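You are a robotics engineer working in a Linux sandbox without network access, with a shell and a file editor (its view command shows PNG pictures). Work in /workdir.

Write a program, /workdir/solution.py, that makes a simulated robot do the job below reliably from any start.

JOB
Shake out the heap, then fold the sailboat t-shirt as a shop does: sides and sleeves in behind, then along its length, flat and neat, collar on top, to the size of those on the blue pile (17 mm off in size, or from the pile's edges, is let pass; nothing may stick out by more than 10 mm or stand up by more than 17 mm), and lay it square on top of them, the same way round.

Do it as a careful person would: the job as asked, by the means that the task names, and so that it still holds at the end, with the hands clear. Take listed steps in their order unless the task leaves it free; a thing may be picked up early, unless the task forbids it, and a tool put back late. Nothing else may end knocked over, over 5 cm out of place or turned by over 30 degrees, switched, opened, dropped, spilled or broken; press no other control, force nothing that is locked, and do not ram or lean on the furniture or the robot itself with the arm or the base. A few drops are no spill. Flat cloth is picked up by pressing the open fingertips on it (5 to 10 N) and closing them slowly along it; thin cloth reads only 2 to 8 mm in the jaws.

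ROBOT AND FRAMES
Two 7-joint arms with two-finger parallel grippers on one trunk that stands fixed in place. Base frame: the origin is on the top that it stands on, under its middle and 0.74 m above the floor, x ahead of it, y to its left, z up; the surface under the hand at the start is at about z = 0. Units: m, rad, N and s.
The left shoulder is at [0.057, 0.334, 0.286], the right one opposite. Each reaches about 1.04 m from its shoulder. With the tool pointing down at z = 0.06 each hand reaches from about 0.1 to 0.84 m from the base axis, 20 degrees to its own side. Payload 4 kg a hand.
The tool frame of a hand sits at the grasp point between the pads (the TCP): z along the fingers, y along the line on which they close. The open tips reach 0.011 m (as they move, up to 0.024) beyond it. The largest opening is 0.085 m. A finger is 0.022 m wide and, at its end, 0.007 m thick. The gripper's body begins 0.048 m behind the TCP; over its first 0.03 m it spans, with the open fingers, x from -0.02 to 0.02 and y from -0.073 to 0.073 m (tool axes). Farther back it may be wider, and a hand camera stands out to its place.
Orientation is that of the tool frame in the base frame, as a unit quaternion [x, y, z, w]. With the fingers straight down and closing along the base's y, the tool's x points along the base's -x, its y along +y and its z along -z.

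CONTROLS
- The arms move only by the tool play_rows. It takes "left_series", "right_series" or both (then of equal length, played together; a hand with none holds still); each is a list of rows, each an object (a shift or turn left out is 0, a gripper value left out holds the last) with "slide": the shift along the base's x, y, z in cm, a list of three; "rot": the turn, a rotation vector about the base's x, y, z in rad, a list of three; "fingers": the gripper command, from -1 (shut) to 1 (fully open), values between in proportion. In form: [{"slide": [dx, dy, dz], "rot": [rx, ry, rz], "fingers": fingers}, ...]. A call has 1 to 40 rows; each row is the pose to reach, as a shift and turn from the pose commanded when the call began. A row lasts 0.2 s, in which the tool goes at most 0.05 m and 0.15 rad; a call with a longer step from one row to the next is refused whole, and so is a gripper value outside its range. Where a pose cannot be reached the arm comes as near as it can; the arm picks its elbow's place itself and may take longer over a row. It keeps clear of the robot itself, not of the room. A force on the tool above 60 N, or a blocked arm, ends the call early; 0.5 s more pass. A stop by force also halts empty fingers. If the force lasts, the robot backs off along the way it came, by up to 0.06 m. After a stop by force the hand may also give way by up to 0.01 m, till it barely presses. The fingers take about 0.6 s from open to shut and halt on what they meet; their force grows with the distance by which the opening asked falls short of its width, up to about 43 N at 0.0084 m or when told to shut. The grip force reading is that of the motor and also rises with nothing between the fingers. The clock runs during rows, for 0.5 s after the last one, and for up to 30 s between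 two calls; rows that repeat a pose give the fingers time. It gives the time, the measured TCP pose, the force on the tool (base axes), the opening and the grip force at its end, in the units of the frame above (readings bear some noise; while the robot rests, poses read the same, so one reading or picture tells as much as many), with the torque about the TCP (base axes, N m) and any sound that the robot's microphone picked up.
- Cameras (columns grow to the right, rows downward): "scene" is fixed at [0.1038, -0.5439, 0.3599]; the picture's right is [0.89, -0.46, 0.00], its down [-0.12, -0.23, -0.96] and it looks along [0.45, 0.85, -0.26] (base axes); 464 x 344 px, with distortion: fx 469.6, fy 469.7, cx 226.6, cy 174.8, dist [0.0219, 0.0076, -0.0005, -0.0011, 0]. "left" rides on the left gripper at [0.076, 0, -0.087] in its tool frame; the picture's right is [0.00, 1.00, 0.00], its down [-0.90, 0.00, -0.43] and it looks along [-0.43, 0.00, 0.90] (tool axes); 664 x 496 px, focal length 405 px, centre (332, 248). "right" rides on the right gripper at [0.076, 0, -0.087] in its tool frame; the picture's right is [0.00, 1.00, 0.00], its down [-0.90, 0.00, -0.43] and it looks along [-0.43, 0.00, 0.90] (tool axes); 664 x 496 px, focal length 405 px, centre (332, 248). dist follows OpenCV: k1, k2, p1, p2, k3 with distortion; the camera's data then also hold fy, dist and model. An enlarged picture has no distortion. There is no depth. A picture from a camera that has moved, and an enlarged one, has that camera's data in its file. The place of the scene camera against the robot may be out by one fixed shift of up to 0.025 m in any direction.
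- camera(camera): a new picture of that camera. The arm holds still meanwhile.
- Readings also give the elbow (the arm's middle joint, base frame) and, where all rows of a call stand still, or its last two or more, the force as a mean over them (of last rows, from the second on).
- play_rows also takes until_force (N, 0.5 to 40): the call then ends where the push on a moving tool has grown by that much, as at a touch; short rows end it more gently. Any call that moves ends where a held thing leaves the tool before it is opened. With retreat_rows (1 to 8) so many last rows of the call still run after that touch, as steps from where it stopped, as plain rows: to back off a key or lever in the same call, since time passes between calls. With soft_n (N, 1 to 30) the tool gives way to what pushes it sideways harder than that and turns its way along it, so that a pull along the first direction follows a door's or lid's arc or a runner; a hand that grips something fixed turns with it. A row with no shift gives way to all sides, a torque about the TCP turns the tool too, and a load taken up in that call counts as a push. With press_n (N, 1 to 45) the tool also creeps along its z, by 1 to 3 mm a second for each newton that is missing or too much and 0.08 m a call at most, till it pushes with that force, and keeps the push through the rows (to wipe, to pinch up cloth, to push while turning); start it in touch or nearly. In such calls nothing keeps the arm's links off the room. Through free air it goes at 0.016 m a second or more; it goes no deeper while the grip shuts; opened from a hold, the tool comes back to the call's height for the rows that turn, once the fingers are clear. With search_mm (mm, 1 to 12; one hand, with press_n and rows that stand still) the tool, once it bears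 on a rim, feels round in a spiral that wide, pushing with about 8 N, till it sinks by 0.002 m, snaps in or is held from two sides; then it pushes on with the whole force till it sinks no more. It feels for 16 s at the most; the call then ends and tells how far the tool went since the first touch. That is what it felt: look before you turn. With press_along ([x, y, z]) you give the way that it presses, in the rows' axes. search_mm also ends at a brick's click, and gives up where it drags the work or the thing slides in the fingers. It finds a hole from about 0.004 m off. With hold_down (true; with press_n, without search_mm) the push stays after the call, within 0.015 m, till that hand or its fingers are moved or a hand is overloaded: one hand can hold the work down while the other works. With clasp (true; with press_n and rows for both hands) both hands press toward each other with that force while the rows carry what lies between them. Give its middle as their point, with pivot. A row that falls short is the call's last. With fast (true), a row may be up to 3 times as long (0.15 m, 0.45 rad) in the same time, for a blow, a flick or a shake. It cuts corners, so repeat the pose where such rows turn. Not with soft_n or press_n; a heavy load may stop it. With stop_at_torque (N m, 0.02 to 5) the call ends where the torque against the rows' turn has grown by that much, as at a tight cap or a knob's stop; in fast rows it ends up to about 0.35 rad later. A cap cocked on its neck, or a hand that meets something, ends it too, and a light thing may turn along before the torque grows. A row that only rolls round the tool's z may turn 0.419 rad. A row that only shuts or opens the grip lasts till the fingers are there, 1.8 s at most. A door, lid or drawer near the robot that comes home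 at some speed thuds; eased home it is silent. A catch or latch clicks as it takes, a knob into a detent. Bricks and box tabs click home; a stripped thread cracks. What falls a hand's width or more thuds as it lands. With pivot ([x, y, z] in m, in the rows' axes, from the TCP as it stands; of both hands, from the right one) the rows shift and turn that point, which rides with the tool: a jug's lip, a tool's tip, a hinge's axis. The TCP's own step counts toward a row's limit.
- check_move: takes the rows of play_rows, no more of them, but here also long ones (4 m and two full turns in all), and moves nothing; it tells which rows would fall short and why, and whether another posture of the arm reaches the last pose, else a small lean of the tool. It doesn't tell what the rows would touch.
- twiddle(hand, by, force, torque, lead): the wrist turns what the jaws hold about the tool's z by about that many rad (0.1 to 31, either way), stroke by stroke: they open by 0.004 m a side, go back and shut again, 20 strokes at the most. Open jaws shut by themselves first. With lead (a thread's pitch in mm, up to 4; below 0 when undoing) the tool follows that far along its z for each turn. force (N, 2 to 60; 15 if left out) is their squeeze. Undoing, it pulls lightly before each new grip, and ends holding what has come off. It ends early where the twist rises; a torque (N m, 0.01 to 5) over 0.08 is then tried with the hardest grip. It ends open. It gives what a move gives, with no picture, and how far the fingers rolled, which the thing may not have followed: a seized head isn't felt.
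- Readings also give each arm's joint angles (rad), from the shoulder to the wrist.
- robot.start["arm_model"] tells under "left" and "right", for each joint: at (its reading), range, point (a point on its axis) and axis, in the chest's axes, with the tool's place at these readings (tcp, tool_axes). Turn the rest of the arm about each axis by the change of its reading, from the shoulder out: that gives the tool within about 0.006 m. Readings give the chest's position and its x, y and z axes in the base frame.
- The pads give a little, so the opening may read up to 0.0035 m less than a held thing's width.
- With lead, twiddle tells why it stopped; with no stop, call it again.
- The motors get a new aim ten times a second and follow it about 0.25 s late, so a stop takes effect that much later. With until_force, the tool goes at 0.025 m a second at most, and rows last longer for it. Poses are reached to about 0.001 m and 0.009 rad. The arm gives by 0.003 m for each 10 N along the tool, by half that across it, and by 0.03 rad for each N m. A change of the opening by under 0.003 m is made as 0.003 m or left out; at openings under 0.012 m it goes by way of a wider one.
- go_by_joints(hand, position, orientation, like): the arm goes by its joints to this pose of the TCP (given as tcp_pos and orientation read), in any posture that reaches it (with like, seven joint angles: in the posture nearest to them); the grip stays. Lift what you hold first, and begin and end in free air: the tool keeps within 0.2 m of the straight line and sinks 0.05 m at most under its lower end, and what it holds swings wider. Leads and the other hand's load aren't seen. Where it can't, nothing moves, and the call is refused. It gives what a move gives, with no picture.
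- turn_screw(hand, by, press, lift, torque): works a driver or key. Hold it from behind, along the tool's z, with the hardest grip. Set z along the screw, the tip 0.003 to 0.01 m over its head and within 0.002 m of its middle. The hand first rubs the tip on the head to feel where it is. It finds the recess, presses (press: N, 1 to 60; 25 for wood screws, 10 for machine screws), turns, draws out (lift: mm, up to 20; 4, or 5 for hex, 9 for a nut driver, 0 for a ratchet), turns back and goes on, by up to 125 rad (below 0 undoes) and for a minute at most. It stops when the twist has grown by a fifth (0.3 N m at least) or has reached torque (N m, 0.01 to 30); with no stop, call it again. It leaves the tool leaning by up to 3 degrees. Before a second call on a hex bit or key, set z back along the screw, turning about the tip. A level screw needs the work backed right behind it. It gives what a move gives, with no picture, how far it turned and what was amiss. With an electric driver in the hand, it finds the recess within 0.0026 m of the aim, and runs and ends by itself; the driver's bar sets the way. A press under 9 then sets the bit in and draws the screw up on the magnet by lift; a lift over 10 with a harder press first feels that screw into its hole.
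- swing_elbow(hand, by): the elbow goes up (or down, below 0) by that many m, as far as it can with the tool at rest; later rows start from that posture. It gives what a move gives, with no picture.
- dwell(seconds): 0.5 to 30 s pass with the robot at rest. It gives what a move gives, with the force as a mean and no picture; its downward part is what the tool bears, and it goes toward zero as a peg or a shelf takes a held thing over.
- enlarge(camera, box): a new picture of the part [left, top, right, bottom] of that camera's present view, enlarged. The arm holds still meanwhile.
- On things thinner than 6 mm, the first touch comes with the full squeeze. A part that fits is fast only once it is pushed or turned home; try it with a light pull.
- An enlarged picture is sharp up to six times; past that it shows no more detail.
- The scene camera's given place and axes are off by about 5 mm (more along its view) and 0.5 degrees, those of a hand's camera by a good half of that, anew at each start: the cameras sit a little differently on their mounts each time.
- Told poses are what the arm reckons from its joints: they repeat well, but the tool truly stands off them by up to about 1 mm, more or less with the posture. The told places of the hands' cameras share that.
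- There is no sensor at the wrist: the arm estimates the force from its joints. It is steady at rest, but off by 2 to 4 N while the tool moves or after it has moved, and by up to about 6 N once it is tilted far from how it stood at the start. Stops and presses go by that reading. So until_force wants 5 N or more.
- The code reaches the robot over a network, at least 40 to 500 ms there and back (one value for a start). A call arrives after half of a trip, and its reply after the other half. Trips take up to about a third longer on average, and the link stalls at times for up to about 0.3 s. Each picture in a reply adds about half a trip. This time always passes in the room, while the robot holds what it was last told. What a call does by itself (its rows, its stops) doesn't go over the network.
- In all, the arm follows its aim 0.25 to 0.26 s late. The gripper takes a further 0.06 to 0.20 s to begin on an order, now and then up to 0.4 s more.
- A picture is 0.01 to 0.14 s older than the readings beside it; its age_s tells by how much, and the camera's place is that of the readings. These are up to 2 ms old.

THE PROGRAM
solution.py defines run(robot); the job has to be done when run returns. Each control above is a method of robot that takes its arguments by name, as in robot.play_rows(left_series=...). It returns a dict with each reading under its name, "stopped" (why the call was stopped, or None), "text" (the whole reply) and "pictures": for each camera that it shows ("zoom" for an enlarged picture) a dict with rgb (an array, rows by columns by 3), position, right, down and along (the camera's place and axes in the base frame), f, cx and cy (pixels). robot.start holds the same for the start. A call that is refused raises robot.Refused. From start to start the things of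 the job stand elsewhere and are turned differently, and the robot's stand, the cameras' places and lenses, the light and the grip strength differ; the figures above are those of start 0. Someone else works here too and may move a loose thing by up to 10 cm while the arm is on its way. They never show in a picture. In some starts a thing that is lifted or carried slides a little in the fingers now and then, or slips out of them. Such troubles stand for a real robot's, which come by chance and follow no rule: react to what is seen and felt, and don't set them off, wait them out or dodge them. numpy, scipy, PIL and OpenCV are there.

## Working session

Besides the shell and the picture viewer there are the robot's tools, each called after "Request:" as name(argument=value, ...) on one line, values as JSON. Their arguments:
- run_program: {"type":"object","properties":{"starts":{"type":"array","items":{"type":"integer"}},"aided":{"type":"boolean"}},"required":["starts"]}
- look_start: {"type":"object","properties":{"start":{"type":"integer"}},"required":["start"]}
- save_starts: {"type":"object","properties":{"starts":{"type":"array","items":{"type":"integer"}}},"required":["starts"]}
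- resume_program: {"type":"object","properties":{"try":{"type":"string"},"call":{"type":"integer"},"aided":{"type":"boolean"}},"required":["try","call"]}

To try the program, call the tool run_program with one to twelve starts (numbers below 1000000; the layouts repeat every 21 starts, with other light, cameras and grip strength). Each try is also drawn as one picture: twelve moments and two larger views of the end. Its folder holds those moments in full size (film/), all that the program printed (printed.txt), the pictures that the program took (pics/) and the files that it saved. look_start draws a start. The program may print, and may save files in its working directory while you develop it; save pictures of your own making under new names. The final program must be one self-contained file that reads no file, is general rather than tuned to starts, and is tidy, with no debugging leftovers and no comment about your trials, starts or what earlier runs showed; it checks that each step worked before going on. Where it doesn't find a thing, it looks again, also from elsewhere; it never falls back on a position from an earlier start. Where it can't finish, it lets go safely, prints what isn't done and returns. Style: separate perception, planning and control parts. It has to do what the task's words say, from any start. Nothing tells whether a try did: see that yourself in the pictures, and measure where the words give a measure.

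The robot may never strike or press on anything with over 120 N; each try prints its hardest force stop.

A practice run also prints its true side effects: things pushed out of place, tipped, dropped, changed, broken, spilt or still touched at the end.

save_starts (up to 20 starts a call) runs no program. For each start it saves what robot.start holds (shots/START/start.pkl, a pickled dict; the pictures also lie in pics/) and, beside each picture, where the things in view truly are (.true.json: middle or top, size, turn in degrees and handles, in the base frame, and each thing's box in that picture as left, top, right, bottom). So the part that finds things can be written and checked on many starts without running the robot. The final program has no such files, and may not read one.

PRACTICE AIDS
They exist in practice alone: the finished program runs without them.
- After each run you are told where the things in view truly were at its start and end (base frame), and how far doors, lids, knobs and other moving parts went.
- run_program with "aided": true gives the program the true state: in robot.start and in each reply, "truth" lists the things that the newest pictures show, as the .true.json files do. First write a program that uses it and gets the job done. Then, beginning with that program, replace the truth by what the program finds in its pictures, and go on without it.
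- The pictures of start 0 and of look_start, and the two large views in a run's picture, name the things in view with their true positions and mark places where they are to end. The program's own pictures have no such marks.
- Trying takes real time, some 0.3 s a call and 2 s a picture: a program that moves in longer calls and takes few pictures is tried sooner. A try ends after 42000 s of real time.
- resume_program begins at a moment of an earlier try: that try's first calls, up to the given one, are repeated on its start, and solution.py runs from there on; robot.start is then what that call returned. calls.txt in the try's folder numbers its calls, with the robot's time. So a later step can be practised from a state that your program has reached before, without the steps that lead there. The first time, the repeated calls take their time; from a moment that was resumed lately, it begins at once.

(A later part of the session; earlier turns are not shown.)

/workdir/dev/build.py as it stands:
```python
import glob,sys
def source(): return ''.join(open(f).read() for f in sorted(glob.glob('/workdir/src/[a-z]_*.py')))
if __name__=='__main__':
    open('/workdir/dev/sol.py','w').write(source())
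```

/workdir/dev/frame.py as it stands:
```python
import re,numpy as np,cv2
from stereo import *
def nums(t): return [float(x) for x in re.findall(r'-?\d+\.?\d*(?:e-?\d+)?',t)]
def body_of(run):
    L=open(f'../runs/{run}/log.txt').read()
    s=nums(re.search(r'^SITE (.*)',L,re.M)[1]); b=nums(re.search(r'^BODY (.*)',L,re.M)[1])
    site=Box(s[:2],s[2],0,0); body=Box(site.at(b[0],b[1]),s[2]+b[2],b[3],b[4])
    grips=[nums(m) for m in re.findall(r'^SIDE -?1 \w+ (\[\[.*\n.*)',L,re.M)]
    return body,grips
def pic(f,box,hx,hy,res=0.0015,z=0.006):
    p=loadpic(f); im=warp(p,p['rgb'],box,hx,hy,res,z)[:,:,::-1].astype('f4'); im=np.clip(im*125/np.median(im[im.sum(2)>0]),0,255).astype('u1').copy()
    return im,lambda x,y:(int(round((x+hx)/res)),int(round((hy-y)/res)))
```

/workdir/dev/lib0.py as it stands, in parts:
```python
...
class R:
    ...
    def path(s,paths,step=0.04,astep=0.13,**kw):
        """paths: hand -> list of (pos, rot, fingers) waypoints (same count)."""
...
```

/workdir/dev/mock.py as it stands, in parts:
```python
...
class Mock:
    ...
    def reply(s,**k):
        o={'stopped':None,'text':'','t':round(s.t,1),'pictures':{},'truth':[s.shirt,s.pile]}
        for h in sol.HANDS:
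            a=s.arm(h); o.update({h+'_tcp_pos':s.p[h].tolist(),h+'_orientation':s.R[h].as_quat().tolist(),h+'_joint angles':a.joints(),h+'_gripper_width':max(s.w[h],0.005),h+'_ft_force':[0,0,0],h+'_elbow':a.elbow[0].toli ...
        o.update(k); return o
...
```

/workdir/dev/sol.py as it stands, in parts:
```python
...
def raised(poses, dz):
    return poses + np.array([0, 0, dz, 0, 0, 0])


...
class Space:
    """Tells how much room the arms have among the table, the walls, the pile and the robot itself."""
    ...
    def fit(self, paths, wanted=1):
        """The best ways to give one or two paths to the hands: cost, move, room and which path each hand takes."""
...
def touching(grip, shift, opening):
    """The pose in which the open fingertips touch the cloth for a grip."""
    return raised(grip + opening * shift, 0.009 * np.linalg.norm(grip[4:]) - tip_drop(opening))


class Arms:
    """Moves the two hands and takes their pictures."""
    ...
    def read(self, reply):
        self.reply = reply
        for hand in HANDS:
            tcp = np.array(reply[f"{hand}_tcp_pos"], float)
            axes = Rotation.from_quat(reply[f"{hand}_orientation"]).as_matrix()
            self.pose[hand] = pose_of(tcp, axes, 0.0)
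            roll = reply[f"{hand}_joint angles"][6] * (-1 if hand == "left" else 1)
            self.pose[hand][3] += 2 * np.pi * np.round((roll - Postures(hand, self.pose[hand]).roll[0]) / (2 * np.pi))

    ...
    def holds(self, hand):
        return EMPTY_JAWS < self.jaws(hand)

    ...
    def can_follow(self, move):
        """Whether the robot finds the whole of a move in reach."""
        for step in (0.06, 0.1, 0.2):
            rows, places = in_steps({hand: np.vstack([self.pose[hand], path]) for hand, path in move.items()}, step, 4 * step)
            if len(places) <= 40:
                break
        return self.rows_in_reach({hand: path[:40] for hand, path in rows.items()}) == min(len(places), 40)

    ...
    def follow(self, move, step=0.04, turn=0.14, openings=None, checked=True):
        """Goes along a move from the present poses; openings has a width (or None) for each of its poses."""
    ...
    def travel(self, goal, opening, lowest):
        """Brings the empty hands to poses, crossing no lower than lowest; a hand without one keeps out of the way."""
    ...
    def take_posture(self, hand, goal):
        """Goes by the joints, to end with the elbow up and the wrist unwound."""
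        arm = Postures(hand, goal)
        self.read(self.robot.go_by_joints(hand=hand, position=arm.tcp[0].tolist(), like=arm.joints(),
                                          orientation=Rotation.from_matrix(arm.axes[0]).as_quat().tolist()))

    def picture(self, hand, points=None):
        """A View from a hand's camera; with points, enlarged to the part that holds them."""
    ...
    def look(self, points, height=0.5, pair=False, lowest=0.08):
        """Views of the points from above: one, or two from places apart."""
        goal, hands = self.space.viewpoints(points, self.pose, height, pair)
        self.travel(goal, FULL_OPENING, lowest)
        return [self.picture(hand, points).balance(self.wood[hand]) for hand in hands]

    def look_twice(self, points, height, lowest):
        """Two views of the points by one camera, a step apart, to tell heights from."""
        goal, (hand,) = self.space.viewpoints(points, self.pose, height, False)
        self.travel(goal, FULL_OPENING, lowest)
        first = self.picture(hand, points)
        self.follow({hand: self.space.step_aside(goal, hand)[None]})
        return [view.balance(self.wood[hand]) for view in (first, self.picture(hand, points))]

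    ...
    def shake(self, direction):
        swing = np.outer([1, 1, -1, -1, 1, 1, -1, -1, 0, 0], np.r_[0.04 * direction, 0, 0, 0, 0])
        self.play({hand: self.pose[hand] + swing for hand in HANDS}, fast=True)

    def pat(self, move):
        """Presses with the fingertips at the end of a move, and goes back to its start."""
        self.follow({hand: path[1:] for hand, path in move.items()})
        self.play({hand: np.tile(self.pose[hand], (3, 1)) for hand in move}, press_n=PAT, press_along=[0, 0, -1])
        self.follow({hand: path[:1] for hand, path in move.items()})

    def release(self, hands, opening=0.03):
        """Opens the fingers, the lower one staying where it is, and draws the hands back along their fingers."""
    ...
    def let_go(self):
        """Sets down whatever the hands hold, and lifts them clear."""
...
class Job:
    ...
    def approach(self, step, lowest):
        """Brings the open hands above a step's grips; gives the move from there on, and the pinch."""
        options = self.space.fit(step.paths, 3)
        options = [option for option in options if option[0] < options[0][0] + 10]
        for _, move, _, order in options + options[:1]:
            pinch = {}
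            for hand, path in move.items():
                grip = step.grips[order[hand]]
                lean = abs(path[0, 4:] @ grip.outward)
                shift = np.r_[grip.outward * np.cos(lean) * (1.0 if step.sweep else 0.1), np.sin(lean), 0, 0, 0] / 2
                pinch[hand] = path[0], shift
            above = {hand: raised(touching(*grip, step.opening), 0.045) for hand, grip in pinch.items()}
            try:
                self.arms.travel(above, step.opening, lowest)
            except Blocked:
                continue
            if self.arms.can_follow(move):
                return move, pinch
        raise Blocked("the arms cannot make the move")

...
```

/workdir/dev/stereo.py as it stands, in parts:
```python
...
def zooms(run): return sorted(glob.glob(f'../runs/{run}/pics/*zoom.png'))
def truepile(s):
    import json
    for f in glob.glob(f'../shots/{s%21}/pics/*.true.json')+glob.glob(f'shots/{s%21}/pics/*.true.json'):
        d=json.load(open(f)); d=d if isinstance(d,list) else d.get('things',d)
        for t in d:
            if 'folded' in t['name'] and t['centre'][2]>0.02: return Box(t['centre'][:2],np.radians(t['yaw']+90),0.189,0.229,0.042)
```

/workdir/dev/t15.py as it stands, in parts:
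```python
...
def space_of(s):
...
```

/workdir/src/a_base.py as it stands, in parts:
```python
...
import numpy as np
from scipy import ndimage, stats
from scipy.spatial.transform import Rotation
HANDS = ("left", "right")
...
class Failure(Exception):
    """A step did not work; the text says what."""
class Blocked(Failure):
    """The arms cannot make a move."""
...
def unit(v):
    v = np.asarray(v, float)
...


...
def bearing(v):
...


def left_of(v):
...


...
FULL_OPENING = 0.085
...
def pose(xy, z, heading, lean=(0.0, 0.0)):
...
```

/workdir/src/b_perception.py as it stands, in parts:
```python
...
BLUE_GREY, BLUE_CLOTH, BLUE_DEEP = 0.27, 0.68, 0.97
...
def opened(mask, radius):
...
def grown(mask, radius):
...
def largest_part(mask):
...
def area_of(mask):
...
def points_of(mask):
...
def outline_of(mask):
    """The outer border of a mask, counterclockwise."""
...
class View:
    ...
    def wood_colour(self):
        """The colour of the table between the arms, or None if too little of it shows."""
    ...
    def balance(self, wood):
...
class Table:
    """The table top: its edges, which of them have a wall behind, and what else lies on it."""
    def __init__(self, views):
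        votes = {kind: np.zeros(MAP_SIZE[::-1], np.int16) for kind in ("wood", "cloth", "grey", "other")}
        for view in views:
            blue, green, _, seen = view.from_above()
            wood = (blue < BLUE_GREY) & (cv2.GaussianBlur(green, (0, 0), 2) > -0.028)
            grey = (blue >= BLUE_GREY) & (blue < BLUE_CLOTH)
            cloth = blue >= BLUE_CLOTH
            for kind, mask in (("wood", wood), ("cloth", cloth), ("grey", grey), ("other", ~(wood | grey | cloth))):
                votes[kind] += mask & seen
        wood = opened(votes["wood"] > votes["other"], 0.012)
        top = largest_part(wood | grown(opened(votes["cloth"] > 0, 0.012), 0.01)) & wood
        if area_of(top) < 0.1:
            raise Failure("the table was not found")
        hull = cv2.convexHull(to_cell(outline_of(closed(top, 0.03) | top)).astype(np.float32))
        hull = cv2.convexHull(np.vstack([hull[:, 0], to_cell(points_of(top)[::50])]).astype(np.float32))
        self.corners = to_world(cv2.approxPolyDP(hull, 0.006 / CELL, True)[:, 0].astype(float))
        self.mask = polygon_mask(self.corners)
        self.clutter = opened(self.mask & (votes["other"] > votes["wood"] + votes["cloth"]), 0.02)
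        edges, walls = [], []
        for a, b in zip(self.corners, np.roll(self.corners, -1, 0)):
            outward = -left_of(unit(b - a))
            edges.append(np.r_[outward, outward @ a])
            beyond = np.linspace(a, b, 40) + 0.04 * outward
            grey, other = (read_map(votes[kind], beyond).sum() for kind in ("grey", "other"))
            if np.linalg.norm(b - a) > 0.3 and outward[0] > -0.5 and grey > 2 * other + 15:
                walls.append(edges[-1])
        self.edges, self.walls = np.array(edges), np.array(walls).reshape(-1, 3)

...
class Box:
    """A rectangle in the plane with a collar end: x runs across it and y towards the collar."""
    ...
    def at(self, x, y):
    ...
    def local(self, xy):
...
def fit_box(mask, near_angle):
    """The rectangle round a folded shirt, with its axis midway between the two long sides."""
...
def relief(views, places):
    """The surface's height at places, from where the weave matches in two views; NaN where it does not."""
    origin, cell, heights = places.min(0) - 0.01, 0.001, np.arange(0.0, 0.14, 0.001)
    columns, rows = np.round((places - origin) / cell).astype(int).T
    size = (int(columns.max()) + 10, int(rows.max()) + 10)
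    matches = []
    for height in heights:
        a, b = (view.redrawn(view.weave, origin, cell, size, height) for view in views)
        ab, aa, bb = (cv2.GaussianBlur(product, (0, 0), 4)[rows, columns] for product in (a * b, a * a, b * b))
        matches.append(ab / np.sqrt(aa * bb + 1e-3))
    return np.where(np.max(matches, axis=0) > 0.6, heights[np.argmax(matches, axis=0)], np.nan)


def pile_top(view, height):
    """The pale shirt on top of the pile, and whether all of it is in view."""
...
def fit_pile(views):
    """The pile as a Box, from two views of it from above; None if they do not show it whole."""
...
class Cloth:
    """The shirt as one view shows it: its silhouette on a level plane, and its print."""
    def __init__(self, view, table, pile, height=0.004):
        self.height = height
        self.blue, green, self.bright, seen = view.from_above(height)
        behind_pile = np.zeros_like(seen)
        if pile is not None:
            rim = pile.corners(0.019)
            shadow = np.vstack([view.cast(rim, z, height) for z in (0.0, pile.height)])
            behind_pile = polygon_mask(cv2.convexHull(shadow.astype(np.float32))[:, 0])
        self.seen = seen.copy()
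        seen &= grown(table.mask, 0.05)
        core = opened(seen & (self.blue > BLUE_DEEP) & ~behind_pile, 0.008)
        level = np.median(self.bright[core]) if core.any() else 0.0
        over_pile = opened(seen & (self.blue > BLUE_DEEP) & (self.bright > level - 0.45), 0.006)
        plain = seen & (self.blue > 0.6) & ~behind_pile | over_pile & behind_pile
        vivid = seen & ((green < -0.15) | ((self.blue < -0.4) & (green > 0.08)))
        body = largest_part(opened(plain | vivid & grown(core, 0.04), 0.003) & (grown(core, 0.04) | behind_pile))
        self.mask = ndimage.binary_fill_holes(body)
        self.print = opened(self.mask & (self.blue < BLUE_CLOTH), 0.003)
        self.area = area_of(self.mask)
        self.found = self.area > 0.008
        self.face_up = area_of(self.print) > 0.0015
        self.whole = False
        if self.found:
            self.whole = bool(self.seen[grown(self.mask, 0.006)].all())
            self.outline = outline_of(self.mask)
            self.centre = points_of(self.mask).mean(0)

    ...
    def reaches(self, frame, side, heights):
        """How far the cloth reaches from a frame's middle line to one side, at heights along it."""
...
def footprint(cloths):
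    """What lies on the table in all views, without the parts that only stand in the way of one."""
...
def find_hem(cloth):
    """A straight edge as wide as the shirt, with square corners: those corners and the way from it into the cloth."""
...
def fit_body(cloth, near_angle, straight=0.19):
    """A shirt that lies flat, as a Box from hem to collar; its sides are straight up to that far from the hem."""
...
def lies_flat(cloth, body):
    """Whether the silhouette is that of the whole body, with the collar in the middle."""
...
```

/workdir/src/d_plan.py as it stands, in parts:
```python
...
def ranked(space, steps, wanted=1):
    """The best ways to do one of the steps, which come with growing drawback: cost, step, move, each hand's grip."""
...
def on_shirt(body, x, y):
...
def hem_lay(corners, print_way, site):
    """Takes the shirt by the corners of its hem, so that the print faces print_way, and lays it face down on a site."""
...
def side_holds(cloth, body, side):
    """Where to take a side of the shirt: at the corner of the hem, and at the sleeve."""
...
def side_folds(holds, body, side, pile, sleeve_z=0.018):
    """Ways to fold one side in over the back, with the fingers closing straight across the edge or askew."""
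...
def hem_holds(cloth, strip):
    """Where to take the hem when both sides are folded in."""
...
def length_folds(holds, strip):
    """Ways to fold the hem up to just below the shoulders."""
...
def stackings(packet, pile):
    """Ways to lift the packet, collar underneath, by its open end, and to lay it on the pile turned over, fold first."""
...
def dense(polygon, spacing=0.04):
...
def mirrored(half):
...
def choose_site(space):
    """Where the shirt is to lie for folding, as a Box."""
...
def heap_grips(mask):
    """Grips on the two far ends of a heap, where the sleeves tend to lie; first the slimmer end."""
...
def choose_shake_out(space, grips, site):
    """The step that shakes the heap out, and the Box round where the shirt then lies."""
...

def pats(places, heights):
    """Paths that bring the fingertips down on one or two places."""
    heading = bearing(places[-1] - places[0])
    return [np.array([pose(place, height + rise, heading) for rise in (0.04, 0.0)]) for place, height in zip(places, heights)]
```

View /workdir/view/a.png

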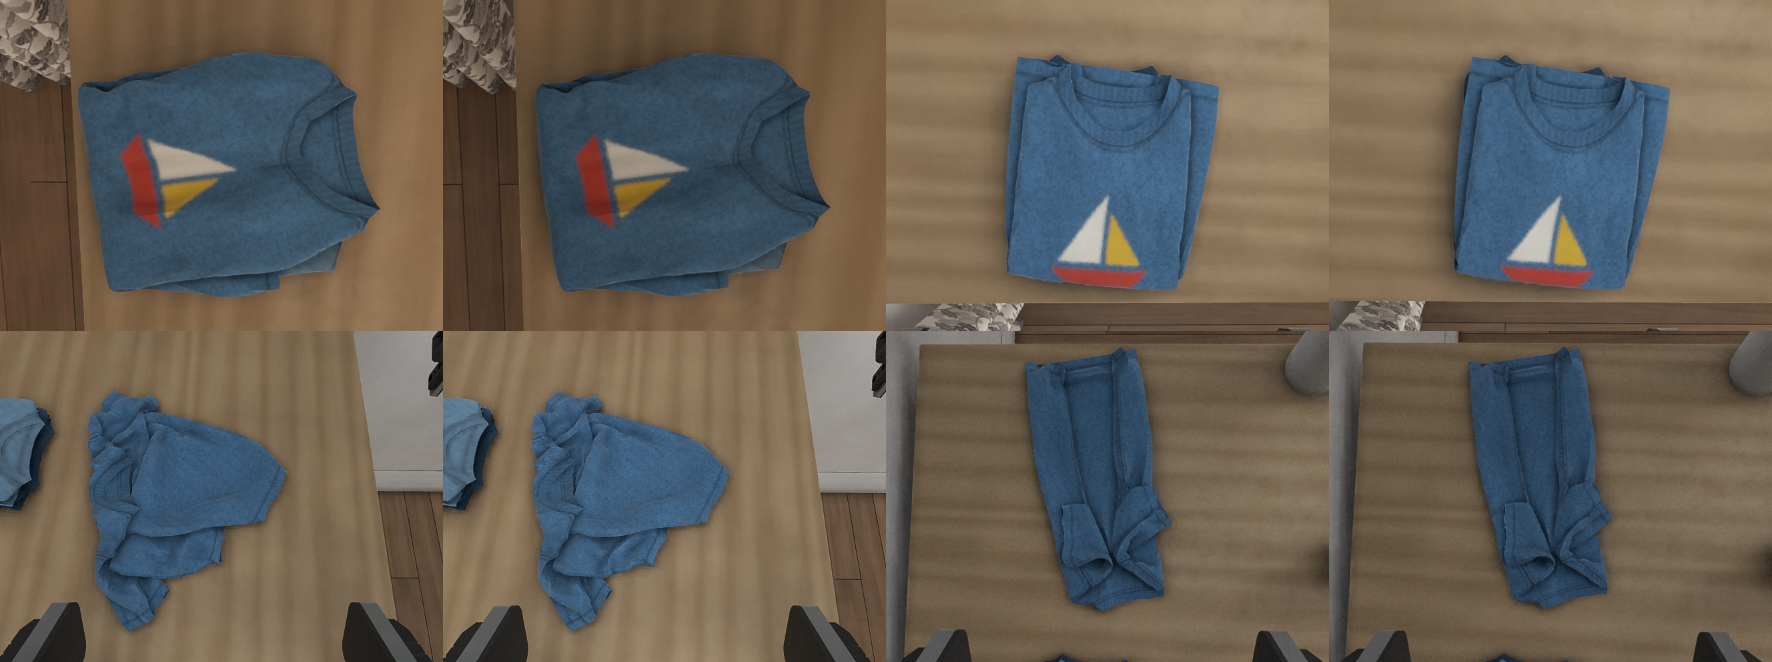

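```bash
cd /workdir && python - <<'EOF'
p='/workdir/src/b_perception.py'; s=open(p).read()
s=s.replace('''        core = opened(seen & (self.blue > BLUE_DEEP) & ~behind_pile, 0.008)
        level = np.median(self.bright[core]) if core.any() else 0.0
        over_pile = opened(seen & (self.blue > BLUE_DEEP) & (self.bright > level - 0.45), 0.006)
''','''        deep = seen & (self.blue > BLUE_DEEP)
        core = opened(deep & ~behind_pile, 0.008) | opened(deep, 0.024)
        level = np.median(self.bright[core]) if core.any() else 0.0
        over_pile = opened(deep & (self.bright > level - 0.45), 0.006)
''')
s+='''

class Stack:
    """The shirt on the pile, from two views: how far its edges lie beyond the pile's, and how high its parts stand."""

    def __init__(self, views, table, pile):
        self.cloth = Cloth(views[0], table, pile, pile.height + 0.012)
        if not self.cloth.found:
            raise Failure("the shirt was not seen on the pile")
        x, y = pile.local(self.cloth.outline).T
        self.overhang = np.array([x.max(), -x.min(), y.max(), -y.min()]) - np.repeat([pile.width, pile.length], 2) / 2
        self.places = points_of(~grown(~self.cloth.mask, 0.006))[::3]
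        heights = relief(views, self.places)
        self.places, heights = self.places[np.isfinite(heights)], heights[np.isfinite(heights)]
        near = spatial.cKDTree(self.places).query(self.places, 12)[1]
        self.top = np.median(heights)
        self.rise = np.median(heights[near], axis=1) - self.top

    def bumps(self, least):
        """The highest place that rises by more than least, and the next one a hand's width from it."""
        high = self.places[np.argsort(-self.rise)[:np.sum(self.rise > least)]]
        return [*high[:1], *high[np.linalg.norm(high - high[:1], axis=1) > 0.11][:1]]

    def faults(self):
        """What is amiss, in words."""
        size = self.overhang.reshape(2, 2).sum(1)
        checks = {"the print is not on top": not self.cloth.face_up,
                  "it is not the size of the pile": np.abs(size).max() > 0.017,
                  "it is not square on the pile": np.abs(self.overhang).max() > 0.017,
                  "a part of it stands up": self.rise.max() > 0.017}
        return [fault for fault, found in checks.items() if found]
'''
open(p,'w').write(s)
p='/workdir/src/a_base.py'; s=open(p).read()
s=s.replace("from scipy import ndimage, stats","from scipy import ndimage, spatial, stats")
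open(p,'w').write(s)
EOF
cat > src/f_job.py <<'EOF'


# ----------------------------------------------------------------------------
# The job
# ----------------------------------------------------------------------------

FLAT_SHIRT_AREA = np.array([[0.19, -0.025], [0.275, 0.28], [0.2, 0.39], [0.06, 0.47]])


def square_round(points, margin):
    """The corners of a rectangle that holds the points with a margin."""
    centre, sides, degrees = cv2.minAreaRect(points.astype(np.float32))
    return Box(centre, np.radians(degrees), sides[1], sides[0]).corners(margin)


def sight_points(outline, z=0.0):
    return np.pad(dense(outline, 0.12), ((0, 0), (0, 1)), constant_values=z)


class Job:
    def __init__(self, robot):
        self.space = Space()
        self.arms = Arms(robot, self.space)
        self.table = self.site = self.cloth = None
        self.lowest = 0.14

    def survey(self):
        """Finds the table, and returns views of all of it."""
        arms = self.arms
        sides = dict(zip(HANDS, (1, -1)))
        near = {hand: pose([0.40, 0.17 * side], 0.43, 0.0) for hand, side in sides.items()}
        far = {hand: pose([0.46, 0.17 * side], 0.44, -side * (np.pi - 0.15), [-0.2, 0.0]) for hand, side in sides.items()}
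        odd = [hand for hand in HANDS if arms.reply[f"{hand}_joint angles"][1] < 0.0]
        if odd:
            arms.travel({hand: arms.pose[hand] if hand in odd else near[hand] for hand in HANDS}, FULL_OPENING, 0.2)
        for hand in odd:
            arms.take_posture(hand, near[hand])
        views = []
        for station in (near, far):
            arms.travel(station, FULL_OPENING, 0.2)
            views += [arms.picture(hand) for hand in HANDS]
        arms.wood = arms.wood or {hand: view.wood_colour() for hand, view in zip(HANDS, views)}
        if any(colour is None for colour in arms.wood.values()):
            raise Failure("the table was not found")
        for hand, view in zip(HANDS * 2, views):
            view.balance(arms.wood[hand])
        self.table = self.space.table = self.table or Table(views)
        return views

    def find_pile(self, views=()):
        """Measures the pile from above: where the views show it, else where it was, else wherever it is found."""
        for attempt in range(4):
            top = max((pile_top(view, 0.03)[0] for view in views), key=area_of, default=None)
            if top is None:
                outline = self.space.pile.corners(0.04)
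            elif area_of(top) > 0.008:
                outline = square_round(outline_of(top), 0.045 + 0.02 * attempt)
            else:
                views = self.survey()
                continue
            views = self.arms.look_twice(sight_points(outline, 0.03), 0.38 + 0.03 * attempt, self.lowest)
            pile = fit_pile(views)
            if pile is not None:
                self.space.pile = pile
                return
        raise Failure("the pile was not found")

    def whereabouts(self, cloths):
        """An outline round the shirt as it was seen; the whole table is searched if it was not."""
        if not any(cloth.found for cloth in cloths):
            cloths = [Cloth(view, self.table, self.space.pile) for view in self.survey()]
        cloth = max(cloths, key=lambda cloth: (cloth.found and cloth.whole, cloth.area))
        if not cloth.found:
            raise Failure("the shirt was not found")
        return square_round(cloth.outline, 0.03 if cloth.whole else 0.07)

    def see(self, outline, height=0.48, z=0.004, pair=False):
        """Looks at the shirt where it should lie, and again wherever that does not show all of it."""
        for _ in range(3):
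            views = self.arms.look(sight_points(outline), height, pair, self.lowest)
            cloths = [Cloth(view, self.table, self.space.pile, z) for view in views]
            if all(cloth.whole for cloth in cloths):
                break
            outline = self.whereabouts(cloths)
        if not cloths[0].found:
            raise Failure("the shirt was not found")
        self.cloth = cloths[0]
        return cloths

    def approach(self, steps):
        """Brings the open hands above the grips of the best of the steps; gives it, its move, grips and pinch."""
        options = ranked(self.space, steps, 3)
        options = [option for option in options if option[0] < options[0][0] + 10]
        for _, step, move, grips in options + options[:1]:
            pinch = {}
            for hand, grip in grips.items():
                lean = abs(move[hand][0, 4:] @ grip.outward)
                shift = np.r_[grip.outward * np.cos(lean) * (0.1 if step.shake else 1.0), np.sin(lean), 0, 0, 0] / 2
                pinch[hand] = move[hand][0], shift
            above = {hand: raised(touching(*grip, step.opening), 0.045) for hand, grip in pinch.items()}
            try:
                self.arms.travel(above, step.opening, self.lowest)
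            except Blocked:
                continue
            if self.arms.can_follow(move):
                return step, move, grips, pinch
        raise Blocked("the arms cannot make the move")

    def has_moved(self, grips):
        """Whether the hands, above their grips, see the cloth elsewhere than it was."""
        changes = np.array([self.cloth.changes(self.arms.picture(hand).balance(self.arms.wood[hand]), grip.place)
                            for hand, grip in grips.items()])
        return changes[:, 0].max() > 0.5 or changes[:, 1].min() > 0.7

    def perform(self, steps):
        """Pinches the cloth, follows the paths of the best of the steps and lets go; tells whether it was caught."""
        arms = self.arms
        step, move, grips, pinch = self.approach(steps)
        if self.has_moved(grips):
            return False
        arms.pinch(pinch, step.opening)
        if not all(arms.holds(hand) for hand in move):
            arms.release(move)
            return False
        done = 1
        if step.shake:
            arms.follow({hand: path[1:step.shake + 1] for hand, path in move.items()}, step.pace)
            arms.shake(left_of(unit(arms.pose["left"][:2] - arms.pose["right"][:2])))
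            done = step.shake + 1
        arms.follow({hand: path[done:] for hand, path in move.items()}, step.pace)
        arms.release(move, 0.04 if step.shake else 0.028)
        return True

    def shake_out(self, outline):
        """Takes the heap by its far ends, shakes it and lays it down; gives the outline within which it then lies."""
        self.lowest = 0.14
        step, area = choose_shake_out(self.space, heap_grips(footprint(self.see(outline, 0.42, pair=True))), self.site)
        return area.corners() if self.perform([step]) else square_round(self.cloth.outline, 0.05)

    def spread(self, outline):
        """Shakes the shirt out until it lies flat on its front, and gives its body."""
        outline = self.shake_out(outline)
        for _ in range(5):
            cloth, = self.see(outline)
            hem = find_hem(cloth)
            if hem is None:
                outline = self.shake_out(square_round(cloth.outline, 0.03))
                continue
            self.lowest = 0.08
            corners, up = hem
            body = fit_body(cloth, bearing(up))
            in_place = np.abs(body.corners() - self.site.corners()).max() < 0.06
            if in_place and not cloth.face_up and lies_flat(cloth, body):
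                return body
            if self.perform([hem_lay(corners, up if cloth.face_up else -up, self.site)]):
                outline = on_shirt(self.site, *mirrored(FLAT_SHIRT_AREA).T)
        raise Failure("the shirt would not lie flat")

    def fold_sides(self, body):
        """Folds both sides and sleeves in over the back, and gives the strip that is left."""
        pile = self.space.pile
        areas = on_shirt(body, *mirrored(FLAT_SHIRT_AREA).T), Box(body.centre, body.angle, 0.26, 0.48).corners()
        for side, sleeve_z, area, height in zip((-1, 1), (0.016, 0.022), areas, (0.48, 0.4)):
            for _ in range(3):
                if self.perform(side_folds(side_holds(self.cloth, body, side), body, side, pile, sleeve_z)):
                    break
                self.see(areas[0])
            self.see(area, height, 0.008)
            reach = self.cloth.reaches(body, side, np.linspace(-0.19, 0.15, 18))
            if np.abs(reach - pile.width / 2).max() > 0.03:
                raise Failure("a side is not folded in")
        return fit_box(self.cloth.mask, body.angle)

    def fold_length(self, strip):
        """Folds the hem up to the shoulders, and gives the packet."""
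        for _ in range(3):
            if self.perform(length_folds(hem_holds(self.cloth, strip), strip)):
                break
            strip = fit_box(self.see(strip.corners(0.04), 0.4, 0.008)[0].mask, strip.angle)
        self.find_pile()
        self.see(Box(strip.at(0.0, 0.11), strip.angle, 0.27, 0.32).corners(), 0.34, 0.012)
        packet = fit_box(self.cloth.mask, strip.angle)
        if abs(packet.length - self.space.pile.length) > 0.03:
            raise Failure("the shirt is not folded to the length of the pile")
        return packet

    def inspect(self):
        pile = self.space.pile
        return Stack(self.arms.look_twice(sight_points(pile.corners(0.04), pile.height), 0.36, self.lowest), self.table, pile)

    def stack(self, packet):
        """Lays the packet on the pile, collar on top, and pats down what stands up."""
        self.lowest = self.space.pile.height + 0.08
        for _ in range(3):
            if self.perform(stackings(packet, self.space.pile)):
                break
            packet = fit_box(self.see(packet.corners(0.045), 0.34, 0.012)[0].mask, packet.angle)
        stack = self.inspect()
        bumps = stack.bumps(0.008)
        if bumps:
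            move = self.space.fit(pats(bumps, stack.top + 0.005))[0][1]
            self.arms.travel({hand: path[0] for hand, path in move.items()}, 0.02, self.lowest)
            self.arms.pat(move)
            stack = self.inspect()
        if stack.faults():
            raise Failure("the shirt is on the pile, but " + " and ".join(stack.faults()))

    def carry_out(self):
        views = self.survey()
        self.find_pile(views)
        self.site = choose_site(self.space)
        heap = self.whereabouts([Cloth(view, self.table, self.space.pile) for view in views])
        self.stack(self.fold_length(self.fold_sides(self.spread(heap))))


def run(robot):
    job = Job(robot)
    try:
        job.carry_out()
        print("The shirt lies folded on the pile.")
    except (Failure, robot.Refused) as trouble:
        job.arms.let_go()
        print(f"Not done: {trouble}.")
EOF
python - <<'EOF'
p='/workdir/src/d_plan.py'; s=open(p).read()
s=s.replace('''def pats(places, heights):''','''def pats(places, height):''').replace('''    return [np.array([pose(place, height + rise, heading) for rise in (0.04, 0.0)]) for place, height in zip(places, heights)]''','''    return [np.array([pose(place, height + rise, heading) for rise in (0.04, 0.0)]) for place in places]''')
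open(p,'w').write(s)
EOF
cd dev && python build.py && cat > t22.py <<'EOF'
from t21 import *
from stereo import truepile
import time
for s in (12,60,33,54,75,39,17,38,59,3):
    V=views(f'014_start{s}'); sp=space_of(s%21); L=open(f'../runs/014_start{s}/log.txt').read()
    if 'STEREO final' not in L: continue
    t=time.time(); st=Stack(V[-2:],sp.table,truepile(s))
    tz=[l.split("'top_z': ")[1][:5] for l in L.split('\n') if l.startswith('STATE')][-1]
    print(s,st.overhang,round(st.top,3),round(st.rise.max(),3),tz,len(st.places),st.bumps(0.008),st.faults(),round(time.time()-t,1))
EOF
python t22.py
```

```text
12 [0.006 0.014 0.006 0.012] 0.059 0.013 0.077 3113 [array([0.6  , 0.294])] ['it is not the size of the pile'] 0.3
60 [ 0.013 -0.006 -0.01  -0.005] 0.057 0.082 0.073 2203 [array([0.37 , 0.374]), array([0.406, 0.196])] ['the print is not on top', 'a part of it stands up'] 0.3
33 [-0.013  0.009 -0.008  0.011] 0.062 0.009 0.079 2595 [array([0.584, 0.332]), array([0.452, 0.234])] [] 0.2
54 [ 0.005  0.008 -0.004  0.022] 0.06 0.07 0.079 2848 [array([0.458, 0.376]), array([0.596, 0.28 ])] ['it is not the size of the pile', 'it is not square on the pile', 'a part of it stands up'] 0.3
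75 [0.002 0.009 0.01  0.012] 0.067 0.016 0.081 3243 [array([0.444, 0.246])] ['it is not the size of the pile'] 0.3
39 [-0.005  0.02   0.02  -0.033] 0.066 0.033 0.096 1997 [array([0.506, 0.282]), array([0.398, 0.324])] ['the print is not on top', 'it is not square on the pile', 'a part of it stands up'] 0.2
38 [-0.007  0.006  0.009  0.001] 0.067 0.014 0.081 2736 [array([ 0.582, -0.288]), array([ 0.516, -0.19 ])] [] 0.3
3 [-0.003  0.005  0.01   0.004] 0.066 0.021 0.09, 2978 [array([0.472, 0.25 ]), array([0.334, 0.214])] ['a part of it stands up'] 0.3
```

```bash
cd /workdir/dev && cat > stackview.py <<'EOF'
from sol import *
def draw(st,view,pile,res=0.001,hx=0.135,hy=0.15):
    W,H=int(2*hx/res),int(2*hy/res); P=lambda xy:np.round((pile.local(xy)*[1,-1]+[hx,hy])/res).astype('i4')
    im=np.zeros((H,W,3),'u1')
    col=cv2.applyColorMap((np.clip((st.rise+0.012)/0.032,0,1)*255).astype('u1')[:,None],cv2.COLORMAP_TURBO)[:,0]
    for p,c in zip(P(st.places),col): cv2.circle(im,tuple(map(int,p)),2,c.tolist(),-1)
    cv2.polylines(im,[P(st.cloth.outline)],True,(255,255,255),1); cv2.polylines(im,[P(pile.corners())],True,(0,0,255),1)
    return im
EOF
cat > t22.py <<'EOF'
from t21 import *
from stereo import truepile
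from stackview import draw
from frame import pic
A=[]
for s in (12,60,33,54,38,3):
    V=views(f'014_start{s}'); sp=space_of(s%21); p=truepile(s)
    st=Stack(V[-2:],sp.table,p); im=draw(st,V[-2],p); a,_=pic(zooms(f'014_start{s}')[-2],p,0.135,0.15,0.001,0.054); A.append(np.vstack([a[:300,:270],im[:300,:270]]))
    print(s,st.overhang,round(st.top,3),round(st.rise.max(),3),st.faults())
cv2.imwrite('../view/a.png',np.hstack(A))
EOF
python t22.py
```

```text
12 [0.006 0.014 0.006 0.012] 0.059 0.013 ['it is not the size of the pile']
60 [ 0.013 -0.006 -0.01  -0.005] 0.057 0.082 ['the print is not on top', 'a part of it stands up']
33 [-0.013  0.009 -0.008  0.011] 0.062 0.009 []
54 [ 0.005  0.008 -0.004  0.022] 0.06 0.07 ['it is not the size of the pile', 'it is not square on the pile', 'a part of it stands up']
38 [-0.007  0.006  0.009  0.001] 0.067 0.014 []
3 [-0.003  0.005  0.01   0.004] 0.066 0.021 ['a part of it stands up']
```

View /workdir/view/a.png

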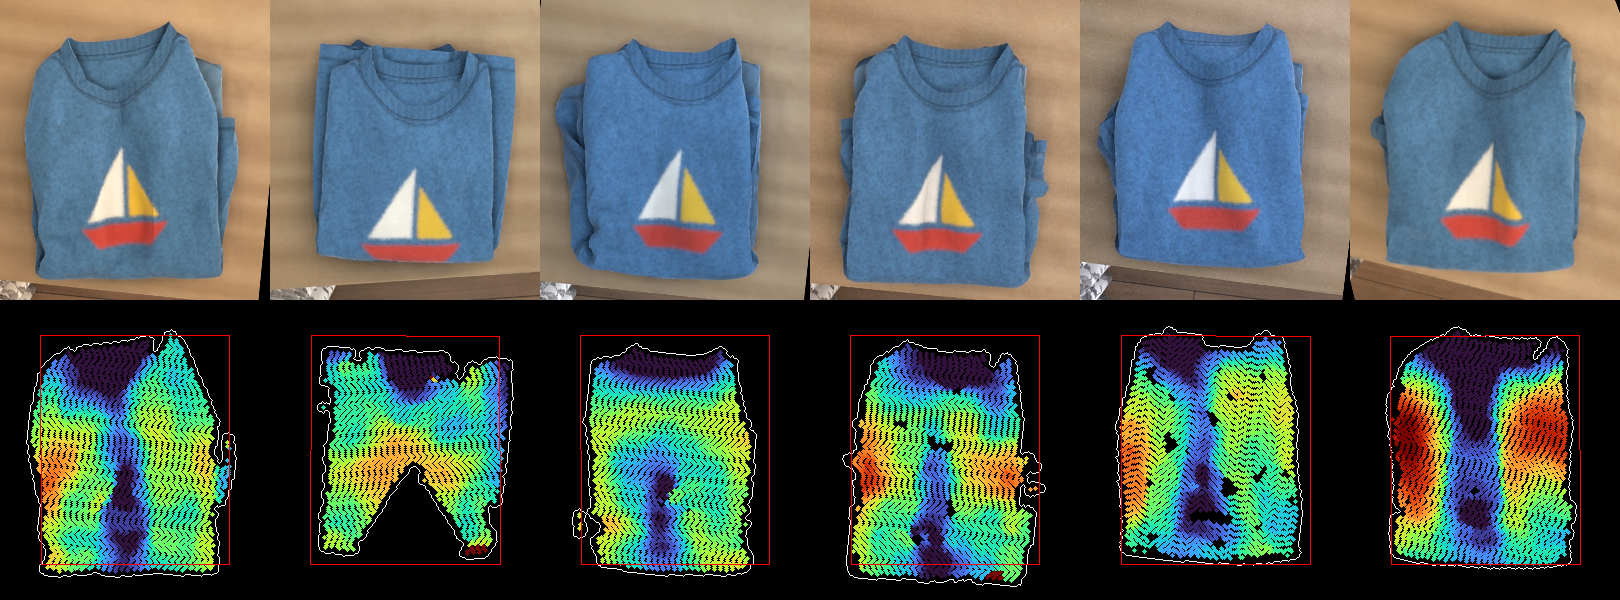

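```bash
cd /workdir && python - <<'EOF'
p='/workdir/src/b_perception.py'; s=open(p).read()
s=s.replace('''        if pile is not None:
            rim''','''        if height < pile.height:
            rim''')
s=s.replace('''        core = opened(deep & ~behind_pile, 0.008) | opened(deep, 0.024)
''','''        core = opened(deep & ~behind_pile, 0.008) | opened(deep, 0.024)
''')
s=s.replace('''        plain = seen & (self.blue > 0.6) & ~behind_pile | over_pile & behind_pile
''','''        plain = seen & (self.blue > 0.6) & ~behind_pile | over_pile & behind_pile if height < pile.height else deep
''')
s=s.replace('''        body = largest_part(opened(plain | vivid & grown(core, 0.04), 0.003) & (grown(core, 0.04) | behind_pile))
''','''        vivid = grown(opened(vivid & grown(core, 0.04), 0.003), 0.002)
        body = largest_part(opened(plain | vivid, 0.003) & (grown(core, 0.04) | behind_pile))
''')
s=s.replace("np.arange(0.0, 0.14, 0.001)","np.arange(0.0, 0.11, 0.001)")
s=s.replace("self.places = points_of(~grown(~self.cloth.mask, 0.006))[::3]","self.places = points_of(~grown(~self.cloth.mask, 0.008))[::3]")
open(p,'w').write(s)
EOF
cd dev && python build.py && python t22.py && python t21.py 2>&1 | cut -c1-200
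```

```text
12 [0.006 0.014 0.009 0.012] 0.059 0.013 ['it is not the size of the pile']
60 [ 0.013 -0.004 -0.006 -0.001] 0.057 0.01 ['the print is not on top']
33 [-0.012  0.024 -0.006  0.011] 0.062 0.009 ['it is not square on the pile']
54 [ 0.005  0.009 -0.004  0.02 ] 0.06 0.016 ['it is not square on the pile']
38 [-0.007  0.02   0.009  0.001] 0.067 0.014 ['it is not square on the pile']
3 [-0.003  0.005  0.01   0.004] 0.066 0.022 ['a part of it stands up']
12 ends [ 561  655 1501 1520] [0.12  0.118] |0:- p2 |2:hem0.297 p31 0.325 0.286 False |3:hem0.283 p0 0.312 0.443 True |4:- p0 |5:- p0
33 ends [ 554  640 1482 1519] [0.12  0.118] |0:- p2 |2:hem0.294 p0 0.321 0.271 False |3:hem0.300 p0 0.321 0.440 True |4:- p0 |5:- p0
54 ends [ 555  649 1505 1565] [0.121 0.119] |0:- p2 |2:hem0.302 p22 0.327 0.284 False |3:hem0.285 p0 0.312 0.446 True |4:- p0 |5:- p0
75 ends [ 525  615 1485 1523] [0.121 0.12 ] |0:- p2 |2:hem0.298 p2 0.327 0.247 False |3:hem0.298 p0 0.323 0.449 True |4:- p0 |5:- p0
18 ends [ 560  649 1512 1545] [0.121 0.119] |0:- p2 |2:hem0.295 p14 0.318 0.235 False |3:hem0.303 p0 0.294 0.365 False |4:hem0.304 p0 |5:hem0.314 p0
39 ends [ 547  622 1500 1514] [0.122 0.121] |0:- p2 |2:hem0.300 p26 0.325 0.282 False |3:hem0.294 p0 0.317 0.442 True |4:hem0.255 p0 |5:- p0
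60 ends [ 548  623 1493 1509] [0.121 0.12 ] |0:- p2 |2:hem0.298 p0 0.323 0.287 False |3:hem0.304 p0 0.320 0.442 True |4:- p0 |5:- p0
81 ends [ 565  643 1527 1551] [0.122 0.121] |0:- p2 |2:hem0.297 p29 0.322 0.286 False |3:hem0.298 p0 0.320 0.439 True |4:- p0 |5:- p0
17 ends [ 542  735 1473 1650] [0.122 0.116] |0:- p0 |2:hem0.291 p11 0.322 0.245 False |3:hem0.295 p0 0.323 0.445 True |4:- p0 |5:- p0
38 ends [ 561  745 1484 1675] [0.121 0.114] |0:- p0 |2:hem0.295 p0 0.321 0.276 False |3:hem0.306 p0 0.327 0.437 True |4:- p0 |5:- p0
59 ends [ 557  712 1481 1624] [0.123 0.117] |0:- p0 |2:hem0.291 p11 0.321 0.241 False |3:hem0.309 p0 0.311 0.326 False |4:hem0.310 p0 |5:hem0.320 p0
3 ends [ 593  626 1541 1504] [0.12  0.121] |0:- p2 |2:hem0.292 p31 0.318 0.280 False |3:hem0.291 p0 0.320 0.439 False |4:hem0.268 p0 |5:- p0
```

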